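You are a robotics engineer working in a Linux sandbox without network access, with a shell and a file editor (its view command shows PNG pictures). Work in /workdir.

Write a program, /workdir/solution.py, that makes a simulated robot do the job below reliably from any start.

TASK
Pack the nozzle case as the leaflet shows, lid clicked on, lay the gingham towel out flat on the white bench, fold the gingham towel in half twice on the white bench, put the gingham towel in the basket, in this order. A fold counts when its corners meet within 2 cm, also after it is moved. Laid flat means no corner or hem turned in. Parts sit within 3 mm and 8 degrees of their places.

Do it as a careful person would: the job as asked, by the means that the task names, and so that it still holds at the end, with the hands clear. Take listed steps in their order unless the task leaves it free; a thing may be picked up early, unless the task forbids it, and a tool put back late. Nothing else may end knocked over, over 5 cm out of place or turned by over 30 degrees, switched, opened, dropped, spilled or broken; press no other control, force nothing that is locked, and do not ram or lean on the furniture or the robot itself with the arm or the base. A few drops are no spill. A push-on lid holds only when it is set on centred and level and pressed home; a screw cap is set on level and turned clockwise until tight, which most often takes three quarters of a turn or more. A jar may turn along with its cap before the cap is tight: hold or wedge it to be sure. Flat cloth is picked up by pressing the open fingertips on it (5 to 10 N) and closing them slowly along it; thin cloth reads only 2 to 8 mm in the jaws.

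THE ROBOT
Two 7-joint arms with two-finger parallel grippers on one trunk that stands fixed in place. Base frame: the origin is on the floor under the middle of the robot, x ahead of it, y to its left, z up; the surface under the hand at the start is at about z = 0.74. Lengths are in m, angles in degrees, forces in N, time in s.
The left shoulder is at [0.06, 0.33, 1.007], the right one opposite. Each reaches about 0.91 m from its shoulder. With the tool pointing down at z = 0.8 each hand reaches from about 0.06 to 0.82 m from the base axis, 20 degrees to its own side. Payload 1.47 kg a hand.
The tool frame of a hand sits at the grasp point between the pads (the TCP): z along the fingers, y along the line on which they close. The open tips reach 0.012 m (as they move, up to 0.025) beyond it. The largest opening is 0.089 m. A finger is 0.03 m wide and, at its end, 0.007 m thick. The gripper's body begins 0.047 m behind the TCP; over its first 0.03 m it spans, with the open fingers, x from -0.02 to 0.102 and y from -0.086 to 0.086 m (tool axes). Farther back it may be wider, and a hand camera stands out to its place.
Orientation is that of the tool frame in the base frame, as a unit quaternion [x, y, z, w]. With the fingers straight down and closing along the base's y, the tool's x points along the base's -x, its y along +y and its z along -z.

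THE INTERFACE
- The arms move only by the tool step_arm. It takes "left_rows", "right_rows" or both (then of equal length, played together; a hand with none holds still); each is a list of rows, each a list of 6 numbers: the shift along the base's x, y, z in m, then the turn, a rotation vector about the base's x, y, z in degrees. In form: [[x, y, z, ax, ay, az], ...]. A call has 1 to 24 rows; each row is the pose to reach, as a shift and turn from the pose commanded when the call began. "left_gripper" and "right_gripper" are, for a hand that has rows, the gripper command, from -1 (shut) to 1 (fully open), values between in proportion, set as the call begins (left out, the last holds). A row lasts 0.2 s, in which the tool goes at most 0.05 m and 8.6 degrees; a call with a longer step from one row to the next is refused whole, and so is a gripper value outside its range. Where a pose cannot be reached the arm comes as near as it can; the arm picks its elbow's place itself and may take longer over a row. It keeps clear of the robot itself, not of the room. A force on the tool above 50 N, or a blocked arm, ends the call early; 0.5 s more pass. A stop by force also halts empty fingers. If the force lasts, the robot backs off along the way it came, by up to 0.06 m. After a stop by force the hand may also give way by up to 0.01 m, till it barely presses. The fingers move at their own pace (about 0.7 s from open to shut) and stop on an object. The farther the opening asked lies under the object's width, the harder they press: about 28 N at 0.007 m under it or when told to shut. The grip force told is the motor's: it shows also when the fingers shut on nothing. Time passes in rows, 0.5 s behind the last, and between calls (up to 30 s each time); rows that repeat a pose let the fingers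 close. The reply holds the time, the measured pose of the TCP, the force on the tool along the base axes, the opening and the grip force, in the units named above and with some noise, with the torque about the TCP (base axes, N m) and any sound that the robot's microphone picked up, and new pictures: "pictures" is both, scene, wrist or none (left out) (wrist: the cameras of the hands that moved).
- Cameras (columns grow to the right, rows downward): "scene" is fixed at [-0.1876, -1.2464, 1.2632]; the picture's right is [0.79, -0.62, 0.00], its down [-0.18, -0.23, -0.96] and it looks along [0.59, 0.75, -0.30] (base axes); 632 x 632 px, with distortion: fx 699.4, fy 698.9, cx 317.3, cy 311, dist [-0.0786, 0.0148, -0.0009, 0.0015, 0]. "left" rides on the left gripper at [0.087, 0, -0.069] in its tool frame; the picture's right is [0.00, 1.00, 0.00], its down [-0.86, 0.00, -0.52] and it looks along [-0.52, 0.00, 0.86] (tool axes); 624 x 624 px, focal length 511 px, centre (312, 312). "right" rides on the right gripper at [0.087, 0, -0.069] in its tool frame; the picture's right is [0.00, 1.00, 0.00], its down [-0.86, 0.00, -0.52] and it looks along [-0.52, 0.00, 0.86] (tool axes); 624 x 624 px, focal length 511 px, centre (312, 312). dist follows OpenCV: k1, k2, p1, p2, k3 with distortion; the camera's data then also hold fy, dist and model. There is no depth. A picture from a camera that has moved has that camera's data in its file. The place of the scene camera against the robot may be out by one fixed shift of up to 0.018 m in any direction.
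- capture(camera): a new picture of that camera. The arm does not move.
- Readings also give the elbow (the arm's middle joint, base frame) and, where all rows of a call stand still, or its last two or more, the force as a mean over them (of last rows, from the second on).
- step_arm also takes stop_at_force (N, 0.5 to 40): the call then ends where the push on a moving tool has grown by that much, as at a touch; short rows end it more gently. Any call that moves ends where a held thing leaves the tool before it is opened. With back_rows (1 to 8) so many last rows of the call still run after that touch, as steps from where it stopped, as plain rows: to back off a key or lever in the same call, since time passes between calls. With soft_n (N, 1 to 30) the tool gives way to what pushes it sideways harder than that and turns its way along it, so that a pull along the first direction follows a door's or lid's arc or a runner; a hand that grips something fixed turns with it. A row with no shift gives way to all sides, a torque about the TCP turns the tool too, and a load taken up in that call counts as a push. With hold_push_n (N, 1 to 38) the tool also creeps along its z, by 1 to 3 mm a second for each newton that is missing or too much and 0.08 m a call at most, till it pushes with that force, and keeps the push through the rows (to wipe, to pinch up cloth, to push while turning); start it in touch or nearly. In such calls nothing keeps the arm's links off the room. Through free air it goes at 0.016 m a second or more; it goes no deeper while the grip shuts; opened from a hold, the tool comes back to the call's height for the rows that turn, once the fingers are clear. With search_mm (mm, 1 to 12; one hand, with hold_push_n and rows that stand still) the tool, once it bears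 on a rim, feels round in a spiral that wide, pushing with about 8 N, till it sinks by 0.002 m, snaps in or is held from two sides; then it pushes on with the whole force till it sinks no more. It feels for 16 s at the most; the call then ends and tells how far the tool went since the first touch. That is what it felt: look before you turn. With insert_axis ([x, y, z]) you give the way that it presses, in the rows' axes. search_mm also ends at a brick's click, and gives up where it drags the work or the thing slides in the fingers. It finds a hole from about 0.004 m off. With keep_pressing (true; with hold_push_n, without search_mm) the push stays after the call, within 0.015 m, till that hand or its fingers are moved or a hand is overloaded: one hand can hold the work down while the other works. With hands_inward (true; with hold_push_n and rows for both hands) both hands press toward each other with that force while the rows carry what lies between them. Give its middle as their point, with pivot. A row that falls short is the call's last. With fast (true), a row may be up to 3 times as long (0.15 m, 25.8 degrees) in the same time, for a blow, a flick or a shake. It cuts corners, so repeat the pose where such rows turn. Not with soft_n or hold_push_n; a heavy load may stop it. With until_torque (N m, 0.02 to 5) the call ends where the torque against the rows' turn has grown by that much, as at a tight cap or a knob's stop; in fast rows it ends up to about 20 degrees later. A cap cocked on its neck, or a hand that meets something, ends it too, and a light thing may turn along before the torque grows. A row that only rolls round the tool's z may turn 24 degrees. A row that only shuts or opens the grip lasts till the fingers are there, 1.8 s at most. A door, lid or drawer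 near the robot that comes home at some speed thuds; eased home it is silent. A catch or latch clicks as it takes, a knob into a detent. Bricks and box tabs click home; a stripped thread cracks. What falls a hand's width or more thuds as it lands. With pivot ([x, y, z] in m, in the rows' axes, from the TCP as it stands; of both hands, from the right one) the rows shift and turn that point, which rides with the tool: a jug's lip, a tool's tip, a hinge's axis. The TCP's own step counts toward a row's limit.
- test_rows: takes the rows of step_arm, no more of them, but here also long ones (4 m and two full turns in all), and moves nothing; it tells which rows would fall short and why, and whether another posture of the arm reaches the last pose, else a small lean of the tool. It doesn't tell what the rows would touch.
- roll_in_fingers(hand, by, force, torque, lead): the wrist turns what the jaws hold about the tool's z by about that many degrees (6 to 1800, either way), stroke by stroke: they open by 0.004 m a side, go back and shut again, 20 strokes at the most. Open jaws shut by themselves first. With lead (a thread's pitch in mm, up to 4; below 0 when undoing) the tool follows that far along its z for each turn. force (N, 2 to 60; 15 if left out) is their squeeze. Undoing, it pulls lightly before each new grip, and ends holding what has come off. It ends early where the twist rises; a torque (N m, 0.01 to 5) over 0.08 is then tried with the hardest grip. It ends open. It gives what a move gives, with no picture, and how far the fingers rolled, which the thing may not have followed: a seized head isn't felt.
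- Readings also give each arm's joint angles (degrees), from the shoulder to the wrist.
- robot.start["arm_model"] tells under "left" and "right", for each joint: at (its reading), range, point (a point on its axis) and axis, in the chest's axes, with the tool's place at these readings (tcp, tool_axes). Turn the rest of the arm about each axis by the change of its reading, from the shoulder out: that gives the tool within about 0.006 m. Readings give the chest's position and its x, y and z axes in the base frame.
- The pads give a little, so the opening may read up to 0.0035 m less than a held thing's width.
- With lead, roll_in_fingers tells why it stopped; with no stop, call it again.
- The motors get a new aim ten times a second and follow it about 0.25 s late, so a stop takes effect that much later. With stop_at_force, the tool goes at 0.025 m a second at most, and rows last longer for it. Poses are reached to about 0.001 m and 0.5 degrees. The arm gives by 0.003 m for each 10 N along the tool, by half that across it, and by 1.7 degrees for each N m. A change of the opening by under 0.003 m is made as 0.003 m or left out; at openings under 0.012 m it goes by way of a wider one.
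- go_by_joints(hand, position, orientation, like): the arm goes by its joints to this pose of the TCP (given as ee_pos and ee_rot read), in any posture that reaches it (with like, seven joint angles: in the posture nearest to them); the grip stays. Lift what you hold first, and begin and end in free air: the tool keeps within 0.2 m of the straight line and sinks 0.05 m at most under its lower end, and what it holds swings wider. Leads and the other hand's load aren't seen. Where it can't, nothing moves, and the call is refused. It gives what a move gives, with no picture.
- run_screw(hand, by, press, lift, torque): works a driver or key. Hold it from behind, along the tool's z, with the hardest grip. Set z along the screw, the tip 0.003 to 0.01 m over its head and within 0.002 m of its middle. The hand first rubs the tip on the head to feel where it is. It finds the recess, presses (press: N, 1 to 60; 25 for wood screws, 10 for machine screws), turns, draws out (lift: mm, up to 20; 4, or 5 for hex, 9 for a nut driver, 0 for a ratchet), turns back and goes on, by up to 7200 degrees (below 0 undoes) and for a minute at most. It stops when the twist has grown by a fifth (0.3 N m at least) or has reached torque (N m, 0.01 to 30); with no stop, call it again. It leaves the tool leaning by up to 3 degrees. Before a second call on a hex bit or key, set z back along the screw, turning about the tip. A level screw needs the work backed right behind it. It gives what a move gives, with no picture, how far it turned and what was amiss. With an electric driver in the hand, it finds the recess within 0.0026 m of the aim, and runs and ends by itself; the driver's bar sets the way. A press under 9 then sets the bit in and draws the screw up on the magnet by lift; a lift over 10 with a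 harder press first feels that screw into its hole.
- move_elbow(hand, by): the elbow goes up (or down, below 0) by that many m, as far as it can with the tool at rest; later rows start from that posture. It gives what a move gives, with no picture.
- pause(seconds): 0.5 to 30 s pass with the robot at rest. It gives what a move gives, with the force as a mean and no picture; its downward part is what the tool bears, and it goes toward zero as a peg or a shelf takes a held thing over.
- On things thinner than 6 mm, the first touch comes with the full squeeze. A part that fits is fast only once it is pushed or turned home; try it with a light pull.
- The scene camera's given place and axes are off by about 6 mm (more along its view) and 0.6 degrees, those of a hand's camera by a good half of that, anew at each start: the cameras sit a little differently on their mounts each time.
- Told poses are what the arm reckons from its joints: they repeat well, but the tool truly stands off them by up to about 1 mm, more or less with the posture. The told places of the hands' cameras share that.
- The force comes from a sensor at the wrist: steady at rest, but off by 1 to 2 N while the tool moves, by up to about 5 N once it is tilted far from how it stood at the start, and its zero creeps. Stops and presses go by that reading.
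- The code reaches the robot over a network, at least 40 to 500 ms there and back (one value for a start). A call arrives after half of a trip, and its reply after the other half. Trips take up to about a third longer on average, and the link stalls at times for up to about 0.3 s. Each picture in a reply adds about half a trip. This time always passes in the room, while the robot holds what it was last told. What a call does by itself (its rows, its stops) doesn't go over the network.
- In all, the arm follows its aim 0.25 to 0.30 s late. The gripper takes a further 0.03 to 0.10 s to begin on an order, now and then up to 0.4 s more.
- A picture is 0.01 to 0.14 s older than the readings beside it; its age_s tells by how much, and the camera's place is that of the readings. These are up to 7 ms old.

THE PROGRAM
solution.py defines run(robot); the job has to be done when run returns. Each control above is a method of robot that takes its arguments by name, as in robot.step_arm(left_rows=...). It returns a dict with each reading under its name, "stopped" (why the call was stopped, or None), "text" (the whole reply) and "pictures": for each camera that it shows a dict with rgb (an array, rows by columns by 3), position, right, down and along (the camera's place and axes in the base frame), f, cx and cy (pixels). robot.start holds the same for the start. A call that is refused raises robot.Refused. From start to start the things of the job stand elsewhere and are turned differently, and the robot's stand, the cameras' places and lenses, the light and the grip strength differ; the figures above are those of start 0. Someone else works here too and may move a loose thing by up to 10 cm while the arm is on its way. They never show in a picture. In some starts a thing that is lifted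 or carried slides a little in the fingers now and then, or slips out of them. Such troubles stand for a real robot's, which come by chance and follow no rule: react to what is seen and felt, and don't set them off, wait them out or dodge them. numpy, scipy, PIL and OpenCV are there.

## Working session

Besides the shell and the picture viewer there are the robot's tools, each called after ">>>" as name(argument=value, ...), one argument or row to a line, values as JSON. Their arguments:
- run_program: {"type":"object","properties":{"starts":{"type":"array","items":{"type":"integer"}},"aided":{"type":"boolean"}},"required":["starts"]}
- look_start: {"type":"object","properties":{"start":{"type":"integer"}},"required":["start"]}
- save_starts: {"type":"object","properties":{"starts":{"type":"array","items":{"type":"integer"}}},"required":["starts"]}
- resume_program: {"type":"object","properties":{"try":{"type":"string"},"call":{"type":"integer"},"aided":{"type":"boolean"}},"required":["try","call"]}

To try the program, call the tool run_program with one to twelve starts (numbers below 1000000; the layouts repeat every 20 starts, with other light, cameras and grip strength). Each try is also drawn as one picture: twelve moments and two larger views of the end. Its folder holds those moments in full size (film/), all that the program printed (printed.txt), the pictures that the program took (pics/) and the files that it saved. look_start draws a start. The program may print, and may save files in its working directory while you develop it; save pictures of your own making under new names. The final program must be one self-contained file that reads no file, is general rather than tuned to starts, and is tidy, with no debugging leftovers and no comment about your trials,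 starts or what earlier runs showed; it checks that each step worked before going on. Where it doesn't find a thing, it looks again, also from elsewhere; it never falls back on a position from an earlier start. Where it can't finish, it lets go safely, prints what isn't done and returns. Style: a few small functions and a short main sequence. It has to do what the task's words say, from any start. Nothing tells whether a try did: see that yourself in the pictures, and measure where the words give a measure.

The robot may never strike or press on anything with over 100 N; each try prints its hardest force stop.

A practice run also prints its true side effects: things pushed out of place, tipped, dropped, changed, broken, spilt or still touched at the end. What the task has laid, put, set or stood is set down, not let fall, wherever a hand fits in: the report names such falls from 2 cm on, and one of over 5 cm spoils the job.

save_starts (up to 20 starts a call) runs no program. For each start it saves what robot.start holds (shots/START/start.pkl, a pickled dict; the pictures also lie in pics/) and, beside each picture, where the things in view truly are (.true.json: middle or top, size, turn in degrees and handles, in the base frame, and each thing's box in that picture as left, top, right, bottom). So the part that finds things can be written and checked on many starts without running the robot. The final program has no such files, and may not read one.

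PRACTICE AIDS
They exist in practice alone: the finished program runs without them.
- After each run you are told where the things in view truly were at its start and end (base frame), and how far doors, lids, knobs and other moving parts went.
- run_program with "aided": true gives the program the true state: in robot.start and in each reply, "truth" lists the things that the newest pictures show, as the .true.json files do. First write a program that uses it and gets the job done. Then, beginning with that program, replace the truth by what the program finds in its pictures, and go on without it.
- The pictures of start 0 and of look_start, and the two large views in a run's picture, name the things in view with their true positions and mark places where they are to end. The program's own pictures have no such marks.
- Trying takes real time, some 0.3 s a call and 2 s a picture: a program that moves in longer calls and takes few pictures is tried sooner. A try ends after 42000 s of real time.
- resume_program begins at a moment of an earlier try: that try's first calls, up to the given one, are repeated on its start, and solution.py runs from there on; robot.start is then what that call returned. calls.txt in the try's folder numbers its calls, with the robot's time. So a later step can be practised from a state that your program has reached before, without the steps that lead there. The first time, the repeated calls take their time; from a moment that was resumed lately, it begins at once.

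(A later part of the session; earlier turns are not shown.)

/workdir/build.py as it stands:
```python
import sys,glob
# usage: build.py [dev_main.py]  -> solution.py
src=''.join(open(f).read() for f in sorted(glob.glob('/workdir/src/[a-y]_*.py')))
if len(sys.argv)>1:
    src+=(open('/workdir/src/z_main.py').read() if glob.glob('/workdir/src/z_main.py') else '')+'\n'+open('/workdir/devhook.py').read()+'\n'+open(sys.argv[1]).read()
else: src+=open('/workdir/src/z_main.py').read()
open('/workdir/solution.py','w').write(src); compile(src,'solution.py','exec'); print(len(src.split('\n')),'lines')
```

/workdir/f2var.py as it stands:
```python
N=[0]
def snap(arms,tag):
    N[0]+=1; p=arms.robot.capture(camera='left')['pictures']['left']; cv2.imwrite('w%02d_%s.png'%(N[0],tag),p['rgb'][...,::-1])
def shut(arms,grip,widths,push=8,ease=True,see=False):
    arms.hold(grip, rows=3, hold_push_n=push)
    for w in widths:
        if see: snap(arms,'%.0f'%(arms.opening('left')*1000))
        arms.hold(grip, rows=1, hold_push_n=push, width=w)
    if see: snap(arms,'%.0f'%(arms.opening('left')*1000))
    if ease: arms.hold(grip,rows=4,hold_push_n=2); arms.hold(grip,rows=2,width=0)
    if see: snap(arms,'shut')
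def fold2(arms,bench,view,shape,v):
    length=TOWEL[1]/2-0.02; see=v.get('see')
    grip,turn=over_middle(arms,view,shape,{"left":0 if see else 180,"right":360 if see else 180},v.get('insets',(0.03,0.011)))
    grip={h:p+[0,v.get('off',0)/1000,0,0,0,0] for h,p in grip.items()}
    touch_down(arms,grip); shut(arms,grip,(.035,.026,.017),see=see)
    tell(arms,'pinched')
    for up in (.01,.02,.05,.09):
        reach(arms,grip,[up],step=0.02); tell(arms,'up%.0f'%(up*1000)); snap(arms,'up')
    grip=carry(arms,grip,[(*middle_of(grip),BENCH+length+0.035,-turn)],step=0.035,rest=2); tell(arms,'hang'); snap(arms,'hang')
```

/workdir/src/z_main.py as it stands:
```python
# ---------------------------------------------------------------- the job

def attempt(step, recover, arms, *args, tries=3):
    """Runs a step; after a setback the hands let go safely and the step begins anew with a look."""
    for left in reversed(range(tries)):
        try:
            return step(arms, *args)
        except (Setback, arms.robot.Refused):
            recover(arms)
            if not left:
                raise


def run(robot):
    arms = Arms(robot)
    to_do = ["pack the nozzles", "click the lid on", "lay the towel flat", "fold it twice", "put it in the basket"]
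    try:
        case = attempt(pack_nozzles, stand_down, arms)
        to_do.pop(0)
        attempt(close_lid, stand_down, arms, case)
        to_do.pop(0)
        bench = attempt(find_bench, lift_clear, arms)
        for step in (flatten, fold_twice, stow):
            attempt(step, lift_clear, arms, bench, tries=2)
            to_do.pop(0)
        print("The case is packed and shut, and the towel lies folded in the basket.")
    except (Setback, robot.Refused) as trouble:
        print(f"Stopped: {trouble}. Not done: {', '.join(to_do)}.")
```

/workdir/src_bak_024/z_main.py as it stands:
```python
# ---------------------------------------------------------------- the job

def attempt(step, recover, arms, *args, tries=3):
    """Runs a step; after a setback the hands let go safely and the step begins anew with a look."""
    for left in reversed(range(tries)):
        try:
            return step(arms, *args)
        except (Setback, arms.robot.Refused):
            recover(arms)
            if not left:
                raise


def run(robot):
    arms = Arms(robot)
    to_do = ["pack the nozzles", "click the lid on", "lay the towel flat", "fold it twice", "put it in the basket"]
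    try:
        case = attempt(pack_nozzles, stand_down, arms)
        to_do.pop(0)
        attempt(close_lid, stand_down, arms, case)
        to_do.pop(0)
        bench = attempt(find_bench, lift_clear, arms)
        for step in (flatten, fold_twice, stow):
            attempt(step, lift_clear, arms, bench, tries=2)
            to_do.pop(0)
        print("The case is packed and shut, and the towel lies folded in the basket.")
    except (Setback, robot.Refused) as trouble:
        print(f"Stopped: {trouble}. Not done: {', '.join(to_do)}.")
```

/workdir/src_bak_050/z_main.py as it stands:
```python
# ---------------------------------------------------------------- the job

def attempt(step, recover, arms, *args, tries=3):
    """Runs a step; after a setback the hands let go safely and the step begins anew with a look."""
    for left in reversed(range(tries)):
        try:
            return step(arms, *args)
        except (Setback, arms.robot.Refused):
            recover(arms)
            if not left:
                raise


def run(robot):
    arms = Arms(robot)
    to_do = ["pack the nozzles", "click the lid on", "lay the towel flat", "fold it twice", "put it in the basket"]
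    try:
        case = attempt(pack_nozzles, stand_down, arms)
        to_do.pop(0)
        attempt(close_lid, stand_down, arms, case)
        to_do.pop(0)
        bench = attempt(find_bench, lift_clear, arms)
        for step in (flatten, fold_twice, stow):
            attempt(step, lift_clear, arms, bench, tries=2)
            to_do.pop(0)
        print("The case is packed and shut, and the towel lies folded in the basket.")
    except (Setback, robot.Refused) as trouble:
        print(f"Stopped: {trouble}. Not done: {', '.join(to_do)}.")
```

```bash
cd /workdir && cat src/c_case.py; cat m_cl.py; cat m_log.py; cat devhook.py
```

```text
# ---------------------------------------------------------------- seeing the case, its lid and the nozzles

TRAY, PLATE, CARRY = 0.744, 0.756, 0.85
Box = namedtuple("Box", "name size height tints contrast")
CASE = Box("nozzle case", np.array([0.057, 0.158]), 0.006, (0.33, 0.26), 0.45)
LID = Box("lid", np.array([0.056, 0.157]), 0.051, (0.06, 0.1, 0.14), 0.13)
Nozzle = namedtuple("Nozzle", "name height tip grip width row")
LARGE = Nozzle("large nozzle", 0.0325, 0.0063, 0.034, 0.0212, 0.0115)
SMALL = Nozzle("small nozzle", 0.0302, 0.0026, 0.032, 0.015, -0.014)
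PEGS = [(kind, along) for kind in (LARGE, SMALL) for along in np.arange(1.5, -2, -1) * 0.0372]


def tealness(view):
    red, green, blue = cv2.GaussianBlur(view.rgb, (0, 0), 0.8).transpose(2, 0, 1) + 12
    teal = np.log((green + blue) / (2 * red))
    return teal - np.percentile(teal[view.grey > np.median(view.grey)], 30)


def box_sides(view, teal, box, places, full, foot=TRAY):
    """How clearly each side of a box shows (0 to 1), for each of its places (x, y, heading)."""
    normal = np.array([[1, 0], [-1, 0], [0, 1], [0, -1]])[:, None]
    rim = (normal + np.abs(normal[..., ::-1]) * np.linspace(-0.85, 0.85, 10)[:, None]) * box.size / 2
    axes = np.stack([unit(places[:, 2]), unit(places[:, 2] + 90)], 1)[:, None]
    rim, normal = places[:, None, None, :2] + rim @ axes, normal @ axes
    z = foot + box.height * (((view.position[:2] - rim) * normal).sum(-1) < 0)
    seen, drop = view.sees(at_height(rim, z), 4), 0
    for d in (0.0005, 0.0015, 0.004):
        inner, outer = (view.sample(teal, at_height(rim + s * d * normal, z)) for s in (-1, 1))
        drop += np.clip((inner - outer) / full, -1, 1) / 3
    return (drop * seen).sum(-1) / np.maximum(seen.sum(-1), 5)


def fit_box(view, box, guess, span=0.012, full=None):
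    """The place of a box near a guess, or None unless a long side and an end show clearly."""
    teal, full = tealness(view), full or box.contrast
    place, _ = search(lambda p: box_sides(view, teal, box, p, full).sum(1), guess, np.array([span, span, 6]), steps=9)
    sides = box_sides(view, teal, box, place[None], full)[0]
    return place if min(sides[:2].max(), sides[2:].max()) > 0.45 else None


def find_box(view, box):
    """The place of the case (strong teal) or of the lid (pale teal); None if it is not seen."""
    teal = cv2.GaussianBlur(tealness(view), (0, 0), 1.5)
    if box is LID:
        teal *= 1 - cv2.dilate(cv2.erode(np.uint8(teal > 0.33), np.ones((7, 7))), np.ones((15, 15)))
    for tint in box.tints:
        _, blobs, stats, _ = cv2.connectedComponentsWithStats(np.uint8(teal > tint))
        for blob in np.flatnonzero(stats[1:, cv2.CC_STAT_AREA] > 600) + 1:
            spots = view.on_plane(np.argwhere(blobs == blob)[:, ::-1], TRAY + box.height / 2)
            centre, size, angle = cv2.minAreaRect(np.float32(spots))
            if np.all(np.abs(np.log(np.sort(size) / box.size)) < 0.35 + 5 * box.height):
                place = fit_box(view, box, np.r_[centre, wrap(angle + 90 * (size[0] > size[1]), period=180)])
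                if place is not None:
                    return place


def tip_score(view, kind, feet):
    """How much the picture looks like an upright nozzle on each foot: a dark hole in a crisp, lone ring."""
    light = np.log(view.grey + 10)
    detail = np.minimum(np.abs(light - cv2.GaussianBlur(light, (0, 0), 2)) / 0.12, 1)
    around = at_height(unit(np.arange(0, 360, 22.5)), 0.0)

    def ring(image, radius):
        return view.sample(image, feet[:, None] + around * radius + [0, 0, kind.height])
    wall = np.maximum(ring(light, kind.tip), ring(light, kind.tip + 0.002))
    dark = np.sort(np.clip((wall - ring(light, 0.4 * kind.tip).mean(1, keepdims=True)) / 0.35, -1, 1))[:, :6]
    crisp = ring(detail, kind.tip) + 0.5 * ring(detail, 0.7 * kind.tip) - ring(detail, kind.tip + 0.003)
    return dark.mean(1) + crisp.mean(1) - 0.3 * ring(light, kind.tip + 0.003).std(1)


def fit_nozzle(view, kind, guess, span, foot=TRAY):
    return search(lambda xy: tip_score(view, kind, at_height(xy, foot)), guess, span, int(span / 0.0005) | 5, 2)


def loose_nozzle(view, kind, case, not_at):
    """The clearest nozzle of a kind that stands beside the case, or None."""
    spots = view.on_plane(np.mgrid[24:600:2, 24:600:2].reshape(2, -1).T, TRAY + kind.height)
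    local = (spots - case[:2]) @ unit(case[2] + np.array([0, 90])).T
    free = np.any(np.abs(local) > CASE.size / 2 + 0.01, 1)
    for spot in not_at:
        free &= np.linalg.norm(spots - spot, axis=1) > 0.008
    scores = tip_score(view, kind, at_height(spots[free], TRAY))
    return spots[free][np.argmax(scores)] if scores.max() > 1.3 else None


def peg_at(case, kind, along):
    return case[:2] + kind.row * unit(case[2]) + along * unit(case[2] + 90)


def empty_pegs(view, case):
    return [(kind, along) for kind, along in PEGS
            if fit_nozzle(view, kind, peg_at(case, kind, along), 0.002, PLATE)[1] < 1.55]


# ---------------------------------------------------------------- packing the case

def look_around(arms, near, height, finder, what, hand="right"):
    """Looks down at a point, then from around it, till the finder sees what it is after."""
    for shift in [(0, 0), (-0.08, 0.1), (-0.08, -0.1), (0.08, -0.1), (0.08, 0.1)]:
        try:
            arms.move({hand: overhead(hand, np.add(near[:2], shift), BENCH + height)})
        except Setback:
            continue
        view = arms.look(hand)
        found = finder(view)
        if found is not None:
            return found, view
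    raise Setback(f"cannot see the {what}")


def survey_case(arms, near):
    """Finds the case again and looks at it from straight above."""
    for _ in range(3):
        aim = near[:2] - [0.06, 0]
        near, view = look_around(arms, aim, 0.33, lambda v: find_box(v, CASE), CASE.name)
        if np.linalg.norm(view.position[:2] - near[:2]) < 0.09:
            break
    return near, view


def pick_nozzle(arms, kind, spot, yaw):
    """Takes the nozzle seen at a spot; returns where it stood, or None if it is not there."""
    for _ in range(3):
        arms.move({"right": pose(spot, 0.835, yaw)}, width=kind.width + 0.013)
        spot, score = fit_nozzle(arms.look("right"), kind, spot, 0.012)
        if score < 1.5:
            return None
        if np.linalg.norm(spot - arms.at("right")[:2]) < 0.004:
            break
    arms.move({"right": pose(spot, 0.808, yaw)})
    if not arms.move({"right": pose(spot, TRAY + kind.grip, yaw)}, step=0.005, stop_at_force=5):
        arms.hold(RIGHT, width=0)
    taken = abs(arms.opening("right") - kind.width) < 0.003
    if not taken:
        arms.hold(RIGHT, width=kind.width + 0.013)
    arms.move({"right": pose(spot, CARRY, yaw)})
    return spot if taken else None


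def held_foot(arms, view, kind):
    """Where the held nozzle's foot is, from the TCP; the cone reads thinner as it slides down."""
    if arms.opening("right") < kind.width - 0.008:
        raise Setback(f"the {kind.name} slipped out")
    here, slides = arms.at("right"), np.linspace(-0.014, 0.014, 57)
    feet = at_height(slides[:, None] * unit(here[3]), 2.4 * (arms.opening("right") - kind.width) - kind.grip)
    tips, around = here[:3] + feet[:, None] + [0, 0, kind.height], at_height(unit(np.arange(0, 360, 11.25)), 0.0)
    inner, ring, outer = (view.sample(np.log(view.grey + 10), tips + around * (kind.tip + r)) for r in (-6e-4, 0, 6e-4))
    best = np.argmax(np.minimum(np.abs(inner - ring) + np.abs(outer - ring), 0.5).mean(1))
    return feet[best] * ([1, 1, 1] if abs(slides[best]) > 0.0035 else [0, 0, 1])


def set_nozzle(arms, xy, z, foot):
    """Lowers the held nozzle till it touches; tells how far above z its foot stopped."""
    yaw = arms.at("right")[3]
    arms.move({"right": pose(xy - foot[:2], z + 0.025 - foot[2], yaw)})
    arms.move({"right": pose(xy - foot[:2], z - 0.007 - foot[2], yaw)}, step=0.005, stop_at_force=3)
    return arms.at("right")[2] + foot[2] - z


def let_go(arms, hands, by=0.008, height=0.06):
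    arms.hold(hands, width=max(arms.opening(hand) for hand in hands) + by)
    arms.rise(hands, height)


def stand_down(arms):
    """Stands whatever the right hand holds down where it is and lifts the hand clear."""
    here = arms.at("right")
    if arms.last["right_gripper_force"] > 5 and arms.opening("right") > 0.005:
        arms.move({"right": pose(here[:2], TRAY + 0.02, here[3])}, step=0.005, stop_at_force=4)
    let_go(arms, RIGHT)


def seat_nozzle(arms, kind, along, case, origin):
    """Carries the held nozzle to its peg; one that does not go on is put back where it stood."""
    for _ in range(4):
        arms.move({"right": pose(peg_at(case, kind, along), CARRY, case[2] + 180)})
        view = arms.look("right")
        foot, seen = held_foot(arms, view, kind), fit_box(view, CASE, case)
        case = survey_case(arms, case)[0] if seen is None else seen
        if seen is not None and np.linalg.norm(peg_at(case, kind, along) - arms.at("right")[:2]) < 0.005:
            if set_nozzle(arms, peg_at(case, kind, along), PLATE, foot) < 0.011:
                return let_go(arms, RIGHT)
            arms.rise(RIGHT, 0.03)
    arms.move({"right": pose(origin, CARRY, case[2] + 180)})
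    set_nozzle(arms, origin, TRAY, held_foot(arms, arms.look("right"), kind))
    let_go(arms, RIGHT)


def pack_nozzles(arms):
    """Fills the pegs in the leaflet's order, large nozzles first; returns the place of the case."""
    case, _ = look_around(arms, (0.5, -0.33), 0.5, lambda v: find_box(v, CASE), CASE.name)
    not_at = []
    for _ in range(16):
        arms.move({"right": overhead("right", case[:2] - [0.06, 0], BENCH + 0.33)}, width=WIDE)
        case, view = survey_case(arms, case)
        empty = empty_pegs(view, case)
        if not empty:
            return case
        kind, along = empty[0]
        spot = loose_nozzle(view, kind, case, not_at)
        if spot is None:
            spot, _ = look_around(arms, case[:2] - 0.12 * unit(case[2]), 0.28,
                                  lambda v: loose_nozzle(v, kind, case, not_at), kind.name)
        origin = pick_nozzle(arms, kind, spot, case[2] + 180)
        if origin is None:
            not_at = not_at[-3:] + [spot]
        else:
            not_at = []
            seat_nozzle(arms, kind, along, case, origin)
    raise Setback("the nozzles do not all sit on their pegs")


def pick_lid(arms, lid, foot):
    """Takes the lid across its width, a little off its middle so that the camera sees its end."""
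    yaw = wrap(lid[2] + 90, 150, 180)
    grip = lid[:2] - 0.005 * unit(yaw)
    arms.move({"right": [pose(grip, 0.85, yaw), pose(grip, foot + 0.08, yaw)]}, width=0.076)
    if not arms.move({"right": pose(grip, foot + 0.046, yaw)}, step=0.005, stop_at_force=5):
        arms.hold(RIGHT, width=0)
    taken = abs(arms.opening("right") - LID.size[0]) < 0.005
    if not taken:
        arms.hold(RIGHT, width=0.076)
    arms.move({"right": pose(grip, 0.86, yaw)})
    return taken


def align_lid(arms, case):
    """The pose that brings the held lid straight over the case."""
    for _ in range(3):
        yaw = wrap(case[2] + 90, 150, 180)
        arms.move({"right": pose(case[:2] - 0.035 * unit(yaw), 0.86, yaw)})
        view, here = arms.look("right"), arms.at("right")
        if arms.opening("right") < LID.size[0] - 0.01:
            raise Setback("the lid slipped out")
        seen = fit_box(view, CASE, case, full=0.12)
        if seen is not None:
            slides = np.linspace(-0.007, 0.025, 129)
            places = at_height(here[:2] + slides[:, None] * unit(here[3]), here[3] - 90)
            end = box_sides(view, tealness(view), LID, places, 0.25, here[2] - 0.047)[:, 3]
            yaw = wrap(seen[2] + 90, yaw, 180)
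            return pose(seen[:2] - (slides[np.argmax(end)] + 0.0015) * unit(yaw), 0.86, yaw), seen
        arms.move({"right": pose(here[:2], 0.95, yaw)})
        case = survey_case(arms, case)[0]
    raise Setback("lost sight of the case")


def press_lid(arms, case):
    """Presses the middle of the lid with shut fingertips, ever harder till it snaps; tells whether it is home."""
    yaw = arms.at("right")[3]
    arms.move({"right": pose(case[:2], 0.85, yaw)})
    arms.move({"right": pose(case[:2], 0.84, yaw)}, width=0, rest=3)
    arms.move({"right": pose(case[:2], 0.815, yaw)}, step=0.005, stop_at_force=4)
    for push in (8, 14, 20, 26, 32, 38):
        arms.hold(RIGHT, rows=4, hold_push_n=push)
        if "snap" in arms.last["text"]:
            break
    arms.hold(RIGHT, rows=5, hold_push_n=6)
    top = arms.at("right")[2] - 0.0245
    arms.move({"right": pose(case[:2], 0.87, yaw)})
    return top < TRAY + CASE.height + LID.height + 0.002


def close_lid(arms, case):
    case = survey_case(arms, case)[0]
    lid, foot = look_around(arms, case[:2] + 0.04 * unit(case[2]), 0.33, lambda v: find_box(v, LID), LID.name)[0], TRAY
    for _ in range(5):
        arms.move({"right": pose(lid[:2], 0.88, wrap(lid[2] + 90, 150, 180))}, width=WIDE)
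        seen = fit_box(arms.look("right"), LID, lid) if foot == TRAY else lid
        if seen is None or not pick_lid(arms, seen, foot):
            lid = look_around(arms, lid, 0.33, lambda v: find_box(v, LID), LID.name)[0]
            continue
        over, case = align_lid(arms, case)
        arms.move({"right": [over, over - [0, 0, 0.045, 0, 0, 0]]}, step=0.025)
        arms.move({"right": over - [0, 0, 0.075, 0, 0, 0]}, step=0.003, stop_at_force=4)
        arms.hold(RIGHT, rows=4, hold_push_n=12)
        arms.hold(RIGHT, rows=2, hold_push_n=3)
        let_go(arms, RIGHT, by=0.015)
        if press_lid(arms, case):
            return
        lid, foot = case, PLATE
    raise Setback("the lid does not click on")


exec(open('/workdir/m_log.py').read())
V={}
class Timeout(BaseException): pass
_play2=Arms.play
def play2(self,*a,**k):
    if self.last['time_s']>LIMIT: raise Timeout()
    return _play2(self,*a,**k)
Arms.play=play2
_run=run
LIMIT=560
def pack_nozzles(arms): return None
def close_lid(arms,case): arms.move({'right':pose((0.45,-0.33),0.9,150)})
def run(robot):
    try: _run(robot)
    except Timeout: log('TIMEOUT'); print('timeout')
trace('free_bench','find_basket','weave_shift','corner_shift','edge_shift','touch_down')
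TAG=['start']; STAGE=['']
_survey=survey
def survey(arms,bench):
    view,s=_survey(arms,bench)
    log('STATE',TAG[0],np.round(s.sides*1000).astype(int).tolist(),np.round(s.blunt*1000).astype(int).tolist(),'%.3f'%s.area); return view,s
def after(name,tag=None,state=None):
    f=globals()[name]
    def g(arms,*a,**k):
        if state: TAG[0]=state(*a)
        try: r=f(arms,*a,**k)
        except Setback as e: log('MISS',name,e); TAG[0]+='miss'; raise
        if name=='stretch': log('GAP %.0f'%((r['left'][1]-r['right'][1])*1000))
        if tag and STAGE[0]: scene(arms,tag+STAGE[0])
        return r
    globals()[name]=g
after('pinch','pinched'); after('lay','laid'); after('stretch'); after('take_crease','pinched')
after('spread',state=lambda b,s,side,flip:f'spread{"nf"[int(flip)]}{side}'); after('iron',state=lambda *a:'wiped'); after('knead_corner',state=lambda s,i,inset,*a:'flat' if inset<.03 else 'tease%d'%i)
after('fold_once',state=lambda *a:'fold1'); after('fold_again',state=lambda *a:'fold2'); after('centre')
_carry=carry
def carry(arms,grip,stops,**o):
    r=_carry(arms,grip,stops,**o)
    if STAGE[0] and (o.get('rest') or STAGE[0]=='3'): scene(arms,'hang'+STAGE[0])
    return r

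def stage(name,tag):
    f=globals()[name]
    def g(arms,*a,**k):
        STAGE[0]=tag; log('STEP',name,arms.last['time_s'])
        try: return f(arms,*a,**k)
        except Exception as e: log('SETBACK',name,repr(e)[:150]); raise
    globals()[name]=g
for n,t in (('pack_nozzles',''),('close_lid',''),('flatten',''),('fold_once','1'),('fold_again','2'),('stow','3'),('stand_down',''),('put_down','')): stage(n,t)
trace('find_box','pick_nozzle','held_foot','set_nozzle','empty_pegs','pick_lid','press_lid','align_lid')
_to_basket=to_basket
def to_basket(arms,*a):
    log('   w0.000 hold_push  o%.1f'%(arms.opening('left')*1000)); log('SCENE x_pinched3'); _to_basket(arms,*a)
_lies_in=lies_in
def lies_in(s,b):
    r=_lies_in(s,b)
    if r: log('STATE basket',np.round(s.sides*1000).astype(int).tolist())
    return r
import pickle, os, time, builtins
np.set_printoptions(precision=4, suppress=True, linewidth=200)
START=int(os.getcwd().split('start')[-1].split('_')[0]) if 'start' in os.getcwd() else -1
T0=time.time(); _log=open('log.txt','a'); _n=[0]; TRUTH={}
def log(*a):
    _log.write(' '.join(str(x) for x in a)+'\n'); _log.flush()
def short(x):
    if isinstance(x,(Arms,View)): return ''
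    if hasattr(x,'_fields') and hasattr(x,'name'): return x.name
    if isinstance(x,(tuple,list)): return '('+' '.join(short(y) for y in x)+')'
    if isinstance(x,dict): return '{'+' '.join(k[0]+':'+short(y) for k,y in x.items())+'}'
    if isinstance(x,np.ndarray) and x.size>16: return 'arr'
    if isinstance(x,float): return '%.4f'%x
    if callable(x): return ''
    return str(x).replace('\n','')
def trace(*names):
    for name in names:
        def wrapf(f,name=name):
            def g(*a,**k):
                try: r=f(*a,**k)
                except Exception as e: log('  !',name,short(a),'RAISED',repr(e)[:200]); raise
                log('  >',name,short(a)[:150],'=',short(r)[:300]); return r
            return g
        globals()[name]=wrapf(globals()[name])
_look=Arms.look
def save(self,cam,p,tag):
    _n[0]+=1; name=f'{_n[0]:03d}_{cam}_{tag}'; q=dict(p); rgb=q.pop('rgb'); cv2.imwrite(name+'.png',rgb[...,::-1])
    q['last']={k:x for k,x in self.last.items() if k not in('pictures','truth','text','arm_model')}; q['mount']=self.mount.get(cam); return name,q
def look(self,hand):
    import sys
    v=_look(self,hand); fr=sys._getframe(1)
    name,q=save(self,hand,self.last['pictures'][hand],fr.f_code.co_name.replace('<','').replace('>','')); q['truth']=self.last.get('truth'); pickle.dump(q,open(name+'.pkl','wb'))
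    log('LOOK',name,'t=',self.last['time_s'],'real=%.0f'%(time.time()-T0),'mountq %.2f'%self.mount[hand][1]); logtruth(q['truth'])
    return v
Arms.look=look
def scene(self,tag):
    r=self.robot.capture(camera='scene'); name,q=save(self,'scene',r['pictures']['scene'],tag); q['truth']=r.get('truth'); pickle.dump(q,open(name+'.pkl','wb')); log('SCENE',name); logtruth(q['truth'])
def logtruth(T):
    for t in T or []:
        if t['name']=='gingham towel':
            s=str(t['own_corners'])+' top %s open %s'%(t['top_z'],t['lies_open'])
            if TRUTH.get('towel')!=s: TRUTH['towel']=s; log('     TRUE towel',s)
        elif 'nozzle' in t['name'] and 'leaflet' not in t['name']:
            key=(t['name'],)+tuple(np.round(np.array(t['centre'])/0.004).astype(int))
            if key not in TRUTH: TRUTH[key]=1; log('     TRUE',t['name'],t['centre'],t['yaw'],'tilt',t['tilt'],t['foot_top_z'])
_play=Arms.play
def play(self,rows,width=None,**o):
    try: return _play(self,rows,width,**o)
    finally:
        l=self.last
        if 'pictures' not in o: log('   ',l['time_s'],*[f"{h[0]}{np.round(self.at(h),4).tolist()[:3]}y{self.at(h)[3]:.0f} F{l[h+'_contact_force']} o{l[h+'_opening']*1000:.1f} e{np.round(l[h+'_elbow'],2).tolist()}" for h in rows],'' if width is None else 'w%.3f'%width,o or '',('STOP '+l['stopped'][:110]) if l['stopped'] else '',*[x for x in l['text'].split('\n') if x.startswith('heard') or 'leant' in x])
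Arms.play=play
```

```bash
cd /workdir && cat t_pk.py; cat sumst.py; cat sump.py; cat m_f2.py; cat q2.py; ls runs/050_start1200 | head -150 | tr '\n' ' '; python3 sumst.py 050
```

```text
import sys,glob,pickle,cv2,numpy as np
from mont import mont
from t_zoom import crop
exec(open('/workdir/final_050.py').read())
def top(f,half=(150,130),size=400):
    p=pickle.load(open(f[:-4]+'.pkl','rb')); p['rgb']=cv2.imread(f)[...,::-1]
    v=View(p,np.array(p['last']['left_ee_pos']),p['mount'][0]); t=[t for t in p['truth'] if t['name']=='gingham towel'][0]
    c=np.array(t['centre'][:2]); n=size; h=max(half)/1000
    g=np.mgrid[:n,:n].transpose(1,2,0)/n*2-1; pts=at_height(c-g*h,BENCH+.006)
    im=cv2.remap(cv2.imread(f),np.float32(v.project(pts)),None,cv2.INTER_CUBIC); im=np.clip(im*(215/np.percentile(im,95)),0,255).astype(np.uint8)
    for k,q in enumerate(t['own_corners']):
        u=((c-q[:2])/h+1)/2*n; cv2.putText(im,str(k),(int(u[1])-3,int(u[0])+3),0,.35,(255,0,0),1)
    cv2.putText(im,f.split('/')[1][-4:]+' '+f.split('/')[-1][:3],(4,size-8),0,0.6,(255,0,0),2); return im
if __name__=='__main__':
    ims=[]
    for d in sys.argv[2:]:
        F=sorted(glob.glob(f'runs/{d}/*.png')); k=max(i for i,f in enumerate(F) if 'laid2' in f)
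        ims+=[crop(F[k-2]),crop(F[k-1]),crop(F[k]),top(F[k+1])]
    mont(ims,sys.argv[1],4)
import sys,re,glob
# compact story of each try: states, gaps, pinch openings, misses
for d in sorted(glob.glob(f'runs/{sys.argv[1]}_*')):
    if len(sys.argv)>2 and not any(d.endswith(x) for x in sys.argv[2:]): continue
    out=[]; on=False
    for l in open(d+'/log.txt'):
        l=l.strip()
        if l.startswith('STEP flatten'): on=True
        if not on: continue
        if l.startswith('STATE'): out.append(l[6:].replace(', ',',').replace('miss','!').replace('spread','s'))
        elif l.startswith('GAP'): out.append('g'+l[4:])
        elif l.startswith('MISS'): out.append('<'+l[5:60]+'>')
        elif 'w0.000' in l and 'hold_push' in l and '> ' not in l: out.append('o'+'/'.join(re.findall(r' o(\d\S+)',l)))
    s=' '.join(out); print(d.split('start')[-1],s[:int(1500 if len(sys.argv)>2 else 900)]); print()
import sys,glob,pickle,re,numpy as np
# fold 2: draw-in of each corner in the pinch, and results
def C(f):
    p=pickle.load(open(f,'rb')); t=[t for t in p['truth'] or [] if t['name']=='gingham towel']
    return (np.array(t[0]['own_corners'])*1000 if t else None),p['last']
def sp(c): return '%2.0f/%2.0f'%tuple(max(np.linalg.norm((a-b)[:k]) for a in c for b in c) for k in (2,3))
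def row(v): return ' '.join('%3d'%round(x) for x in v)
for d in sorted(glob.glob(f'runs/{sys.argv[1]}_*')):
    F=sorted(glob.glob(d+'/*.pkl'))
    for k,f in enumerate(F):
        if 'pinched2' in f:
            a,_=C(F[k-1]); b,l=C(f); mid=a.mean(0)
            s=f"{d[-4:]} x0 {row(a[:,0]-mid[0])} z0 {row(a[:,2]-740)} off {l['left_ee_pos'][1]*1000-mid[1]:4.1f} in {l['left_ee_pos'][0]*1000-mid[0]:3.0f} | draw {row((b-a)[:,1]*np.sign(mid[1]-a[:,1]))} dx {row((b-a)[:,0])}"
            if k+3<len(F) and 'hang2' in F[k+1]:
                h,l=C(F[k+1]); e,_=C(F[k+3]); s+=f" o{l['left_opening']*1000:.1f},{l['right_opening']*1000:.1f} | hz {row(h[:,2]-740)} | {sp(e)}"
            print(s)
import json
def truth(arms,tag):
    r=arms.robot.capture(camera='scene'); name,q=save(arms,'scene',r['pictures']['scene'],tag); q['truth']=r.get('truth'); pickle.dump(q,open(name+'.pkl','wb'))
    T=[t for t in r.get('truth') or [] if t['name']=='gingham towel']
    return np.array(T[0]['own_corners'])*1000 if T else np.zeros((4,3))
def tell(arms,tag):
    C=truth(arms,tag); R=(C-C.mean(0)).round().astype(int)
    print(tag,'%.0f/%.0f'%tuple(max(np.linalg.norm((a-b)[:k]) for a in C for b in C) for k in (2,3)),'y',*R[:,1],'x',*R[:,0],'z',*(C[:,2]-740).round().astype(int),'o',*['%.1f'%(arms.opening(h)*1000) for h in BOTH])
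exec(open('/workdir/f2var.py').read())
def run(robot):
    Q=json.load(open('/workdir/queue.json')); v=Q.pop(0); json.dump(Q,open('/workdir/queue.json','w')); print({k:x for k,x in v.items() if k not in ('view','bench','right')})
    arms=Arms(robot); arms.yaw={'left':180,'right':180}
    p=pickle.load(open(v['view'],'rb')); p['rgb']=cv2.imread(v['view'][:-4]+'.png')[...,::-1]
    view=View(p,np.array(p['last']['left_ee_pos']),p['mount'][0]); shape=towel_shape(view); arms.mount['left']=(p['mount'][0],1)
    if v['right']: arms.mount['right']=(pickle.load(open(v['right'],'rb'))['mount'][0],1)
    bench=Bench(*v['bench']); arms.elbow_limit=bench.middle+bench.half+BASKET[0]-.06
    try: fold2(arms,bench,view,shape,v)
    except Setback as e: print('SETBACK',e); return
    if v.get('stow'): stow(arms,bench); tell(arms,'basket')
import json,sys,re,glob
# q2.py RUNDIR variant... : appends to the queue and prints the call to resume from
d='/workdir/runs/'+sys.argv[1]; L=open(d+'/log.txt').read().split('\n')
k=[i for i,l in enumerate(L) if l.startswith('STEP fold_again')][0]; t=L[k].split()[-1]
view=[l.split()[1] for l in L[:k] if l.startswith('LOOK') and 'left' in l][-1]
bench=[[float(x) for x in re.findall(r'-?\d\.\d+',l)] for l in L if 'free_bench' in l][-1]
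right=(sorted(glob.glob(d+'/*_right_*.pkl')) or [None])[-1]
Q=json.load(open('/workdir/queue.json'))
json.dump(Q+[dict(eval('dict('+a+')'),view=f'{d}/{view}.pkl',bench=bench,right=right) for a in sys.argv[2:]],open('/workdir/queue.json','w'))
print(sys.argv[1],[l.split()[0] for l in open(d+'/calls.txt') if l.split()[1]==t])
001_right_look_around.pkl 001_right_look_around.png 002_right_look_around.pkl 002_right_look_around.png 003_right_pick_nozzle.pkl 003_right_pick_nozzle.png 004_right_seat_nozzle.pkl 004_right_seat_nozzle.png 005_right_look_around.pkl 005_right_look_around.png 006_right_pick_nozzle.pkl 006_right_pick_nozzle.png 007_right_seat_nozzle.pkl 007_right_seat_nozzle.png 008_right_look_around.pkl 008_right_look_around.png 009_right_pick_nozzle.pkl 009_right_pick_nozzle.png 010_right_seat_nozzle.pkl 010_right_seat_nozzle.png 011_right_look_around.pkl 011_right_look_around.png 012_right_pick_nozzle.pkl 012_right_pick_nozzle.png 013_right_seat_nozzle.pkl 013_right_seat_nozzle.png 014_right_look_around.pkl 014_right_look_around.png 015_right_pick_nozzle.pkl 015_right_pick_nozzle.png 016_right_seat_nozzle.pkl 016_right_seat_nozzle.png 017_right_look_around.pkl 017_right_look_around.png 018_right_pick_nozzle.pkl 018_right_pick_nozzle.png 019_right_seat_nozzle.pkl 019_right_seat_nozzle.png 020_right_look_around.pkl 020_right_look_around.png 021_right_pick_nozzle.pkl 021_right_pick_nozzle.png 022_right_seat_nozzle.pkl 022_right_seat_nozzle.png 023_right_look_around.pkl 023_right_look_around.png 024_right_pick_nozzle.pkl 024_right_pick_nozzle.png 025_right_seat_nozzle.pkl 025_right_seat_nozzle.png 026_right_look_around.pkl 026_right_look_around.png 027_right_look_around.pkl 027_right_look_around.png 028_right_look_around.pkl 028_right_look_around.png 029_right_close_lid.pkl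 029_right_close_lid.png 030_right_align_lid.pkl 030_right_align_lid.png 031_left_overview.pkl 031_left_overview.png 032_left_overview.pkl 032_left_overview.png 033_left_overview.pkl 033_left_overview.png 034_left_overview.pkl 034_left_overview.png 035_left_overview.pkl 035_left_overview.png 036_left_overview.pkl 036_left_overview.png 037_left_overview.pkl 037_left_overview.png 038_left_overview.pkl 038_left_overview.png 039_left_overview.pkl 039_left_overview.png 040_scene_pinched1.pkl 040_scene_pinched1.png 041_scene_hang1.pkl 041_scene_hang1.png 042_scene_laid1.pkl 042_scene_laid1.png 043_left_overview.pkl 043_left_overview.png 044_scene_pinched2.pkl 044_scene_pinched2.png 045_scene_hang2.pkl 045_scene_hang2.png 046_scene_laid2.pkl 046_scene_laid2.png 047_left_overview.pkl 047_left_overview.png 048_left_look_around.pkl 048_left_look_around.png 049_left_overview.pkl 049_left_overview.png 050_scene_pinched3.pkl 050_scene_pinched3.png 051_scene_hang3.pkl 051_scene_hang3.png 052_scene_hang3.pkl 052_scene_hang3.png 053_left_look_around.pkl 053_left_look_around.png calls.txt film film.png log.txt pics printed.txt solution.py 1200 start [279,158,315,31] [14,12,7,16] 0.211 o1.6/3.6 g370 sf1 [469,296,434,315] [4,8,4,3] 0.929 wiped [468,296,435,315] [4,7,4,3] 0.930 o2.4/1.6 g461 sn1 [472,309,477,310] [5,1,5,2] 0.998 wiped [475,312,478,317] [1,1,4,1] 1.007 wiped [474,310,476,316] [2,1,4,1] 1.005 flat [474,311,475,308] [3,2,4,6] 1.005 o2.4/2.8 fold1 [316,238,315,236] [2,4,3,3] 0.510 fold2 [155,238,157,243] [2,5,4,2] 0.258 fold2 [154,240,157,242] [3,4,4,2] 0.258 o4.8 basket [151,233,156,235]

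1202 start [282,159,316,31] [14,11,7,15] 0.212 o1.6/1.6 g370 sf1 [441,302,434,315] [1,15,3,4] 0.933 tease1 [456,308,440,315] [2,5,5,4] 0.953 wiped [456,307,441,314] [1,5,4,4] 0.952 o2.4/5.6 g448 sn1 [469,306,476,311] [4,8,4,2] 1.002 wiped [473,311,476,317] [2,5,4,1] 1.011 wiped [473,310,473,316] [3,5,4,1] 1.005 flat [473,310,474,308] [2,5,4,6] 1.007 o2.4/2.4 fold1 [311,236,312,238] [2,5,5,3] 0.508 fold2 [149,239,155,238] [6,5,4,4] 0.257 fold2 [149,240,154,238] [6,5,4,4] 0.257 o4.8 basket [148,234,154,227]

1204 start [280,160,315,31] [14,12,7,15] 0.212 o1.4/2.2 g370 sf1 [448,288,385,311] [3,9,15,2] 0.869 wiped [449,287,383,311] [4,10,16,3] 0.868 o2.5/2.5 g453 sn1 [484,292,471,299] [1,2,6,2] 0.953 wiped [475,294,475,302] [2,3,5,2] 0.957 o2.2/4.0 g452 sn-1 [476,304,470,311] [2,4,5,7] 1.002 wiped [477,308,477,317] [2,3,5,3] 1.011 wiped [477,309,474,315] [2,4,5,3] 1.009 flat [477,309,472,314] [3,3,5,5] 1.009 o2.5/2.5 fold1 [313,238,313,237] [2,5,5,3] 0.510 fold2 [152,234,167,226] [13,6,7,2] 0.265 fold2 [152,239,162,226] [12,5,8,2] 0.265 o4.0 basket [145,236,165,216]

1206 start [278,154,316,31] [13,15,8,18] 0.212 o1.7/1.9 g370 sf1 [455,244,401,275] [6,18,16,9] 0.798 tease1 [462,233,416,277] [5,14,16,8] 0.800 wiped [461,232,416,277] [5,14,16,8] 0.798 o2.4/2.4 g461 sn1 [474,293,473,310] [5,10,6,1] 0.997 wiped [474,309,474,316] [2,3,5,1] 1.006 flat [474,307,471,311] [2,3,5,5] 1.004 o2.4/2.4 fold1 [313,239,316,237] [1,4,3,1] 0.510 fold2 [149,239,156,239] [5,5,8,2] 0.263 fold2 [149,240,156,239] [5,5,8,2] 0.262 o4.1 basket [152,236,150,230]

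1207 start [281,158,317,31] [12,11,8,15] 0.212 o1.5/2.9 g371 sf1 [463,289,380,317] [2,14,17,3] 0.894 tease1 [469,296,380,318] [2,9,20,3] 0.904 wiped [469,296,381,316] [2,10,19,2] 0.903 o2.5/2.5 g457 sn1 [469,299,476,313] [5,10,6,2] 1.000 wiped [477,308,477,320] [2,3,5,2] 1.011 wiped [474,306,475,318] [3,4,5,2] 1.008 flat [475,306,475,312] [3,4,5,6] 1.009 o4.0/2.5 fold1 [314,239,316,236] [2,5,3,2] 0.512 fold2 [156,238,155,226] [12,5,5,2] 0.258 fold2 [153,239,157,227] [13,4,5,2] 0.258 o3.6 basket [152,234,153,219]

1210 start [280,158,315,32] [14,11,7,14] 0.211 o1.6/1.6 g369 sf1 [453,211,425,314] [2,25,28,4] 0.852 tease1 [451,208,424,313] [2,25,28,4] 0.846 wiped [452,206,425,313] [2,24,28,3] 0.846 o2.4/5.9 g448 sn1 [476,288,475,300] [1,3,4,2] 0.939 wiped [466,303,476,318] [2,9,4,1] 0.999 flat [473,306,472,310] [3,4,3,6] 0.997 o2.4/2.4 fold1 [316,236,315,237] [2,4,5,3] 0.512 fold2 [148,237,158,239] [5,5,4,1] 0.256 fold2 [148,238,157,240] [5,4,4,2] 0.256 o5.7 basket [149,232,155,230]

1211 start [282,157,316,30] [12,11,7,14] 0.210 o1.7/4.1 g372 sf1 [463,303,432,317] [3,9,9,4] 0.937 wiped [465,304,432,316] [3,9,8,3] 0.938 o2.4/2.4 g454 sn1 [475,289,470,312] [4,14,6,3] 0.993 tease1 [472,308,469,313] [5,5,6,3] 0.999 wiped [474,308,475,317] [2,4,5,2] 1.005 wiped [474,312,473,316] [3,3,5,1] 1.004 flat [472,308,469,310] [3,4,5,7] 1.000 o2.4/2.4 fold1 [312,236,312,238] [2,5,5,4] 0.508 fold2 [151,236,154,226] [12,6,4,5] 0.253 fold2 [150,237,154,227] [13,5,4,5] 0.253 o5.3 basket [150,233,152,220]

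1213 

1214 start [281,157,314,31] [13,11,7,15] 0.210 o1.6/1.6 g369 sf1 [464,305,466,315] [2,5,5,4] 0.981 wiped [462,306,466,314] [2,6,5,4] 0.979 o2.4/8.0 g448 sn1 [466,305,473,311] [4,8,4,3] 0.997 wiped [474,293,468,316] [3,13,6,3] 1.000 wiped [474,294,468,315] [3,13,5,3] 0.998 tease1 [475,296,463,316] [3,13,7,3] 0.997 wiped [475,296,464,315] [3,13,6,2] 0.998 o2.4/2.9 g428 sn-1 [475,306,459,305] [3,4,5,8] 0.989 wiped [474,308,467,310] [2,4,5,7] 0.997 wiped [475,307,463,312] [3,5,5,9] 0.999 flat [473,308,463,306] [3,5,4,13] 0.996 o5.1/2.9 fold1 [319,233,314,237] [3,1,5,4] 0.510 <fold_again missed a layer of the towel> fold2! [310,231,305,235] [4,1,6,8] 0.499 fold2 [157,222,164,229] [8,12,3,7] 0.263 fold2 [157,223,163,227] [8,12,3,10] 0.262 o3.5 basket [157,222,159,219]

1216 start [282,158,316,31] [13,11,8,15] 0.213 o1.6/3.6 g371 sf1 [467,288,432,317] [3,7,12,5] 0.935 wiped [468,284,437,316] [3,6,14,5] 0.935 o2.3/2.3 g448 sn1 [463,302,474,313] [5,6,5,2] 0.991 wiped [463,306,472,317] [2,7,3,1] 0.977 flat [467,307,469,310] [2,7,3,8] 0.989 o2.3/2.3 fold1 [313,235,316,241] [1,6,4,3] 0.513 fold2 [149,231,156,237] [7,13,16,3] 0.266 fold2 [149,232,154,238] [6,13,17,3] 0.266 <take_crease missed the crease> fold2! [151,230,155,233] [6,13,19,4] 0.266 <take_crease missed the crease> fold2!! [152,229,155,233] [6,13,18,5] 0.265 <take_crease missed the crease> fold2!!! [152,229,154,234] [5,14,19,5] 0.265 o4.0 fold2!!! [0,202,45,210] [0,15,9,0] 0.038

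1217 start [280,158,316,31] [13,11,7,14] 0.210 o1.7/2.3 g371 sf1 [441,267,396,313] [2,11,9,5] 0.841 wiped [441,266,397,313] [3,10,10,4] 0.842 o2.3/1.7 g456 sn1 [470,309,471,309] [5,1,6,3] 0.992 wiped [475,309,475,317] [2,3,5,2] 1.003 wiped [474,309,474,316] [2,2,5,2] 1.003 flat [475,310,470,310] [2,1,5,6] 1.000 o2.3/2.3 fold1 [313,237,316,237] [1,5,4,3] 0.511 <fold_again missed a layer of the towel> fold2! [311,234,293,236] [3,8,7,4] 0.495 fold2 [154,237,156,242] [3,4,6,2] 0.258 fold2 [154,238,157,241] [3,5,6,1] 0.258 o4.8 basket [150,233,158,231]

1218 start [282,156,316,30] [11,14,9,18] 0.214 o1.6/4.1 g370 sf1 [469,275,412,278] [4,7,20,6] 0.852 wiped [469,275,410,278] [4,7,21,7] 0.852 o2.4/7.6 g452 sn1 [473,295,471,310] [5,12,7,1] 1.001 tease1 [472,310,470,311] [5,5,7,2] 1.006 wiped [475,310,476,315] [2,5,5,1] 1.011 flat [472,310,473,309] [2,5,5,6] 1.005 o2.4/2.4 fold1 [315,238,317,240] [2,5,3,2] 0.513 fold2 [150,237,156,236] [4,6,5,3] 0.257 fold2 [150,238,154,236] [5,6,6,3] 0.257 o4.3 basket [151,230,153,230]
```

```bash
cd /workdir && python3 build.py && cp solution.py final_060.py
```

```text
1075 lines
```

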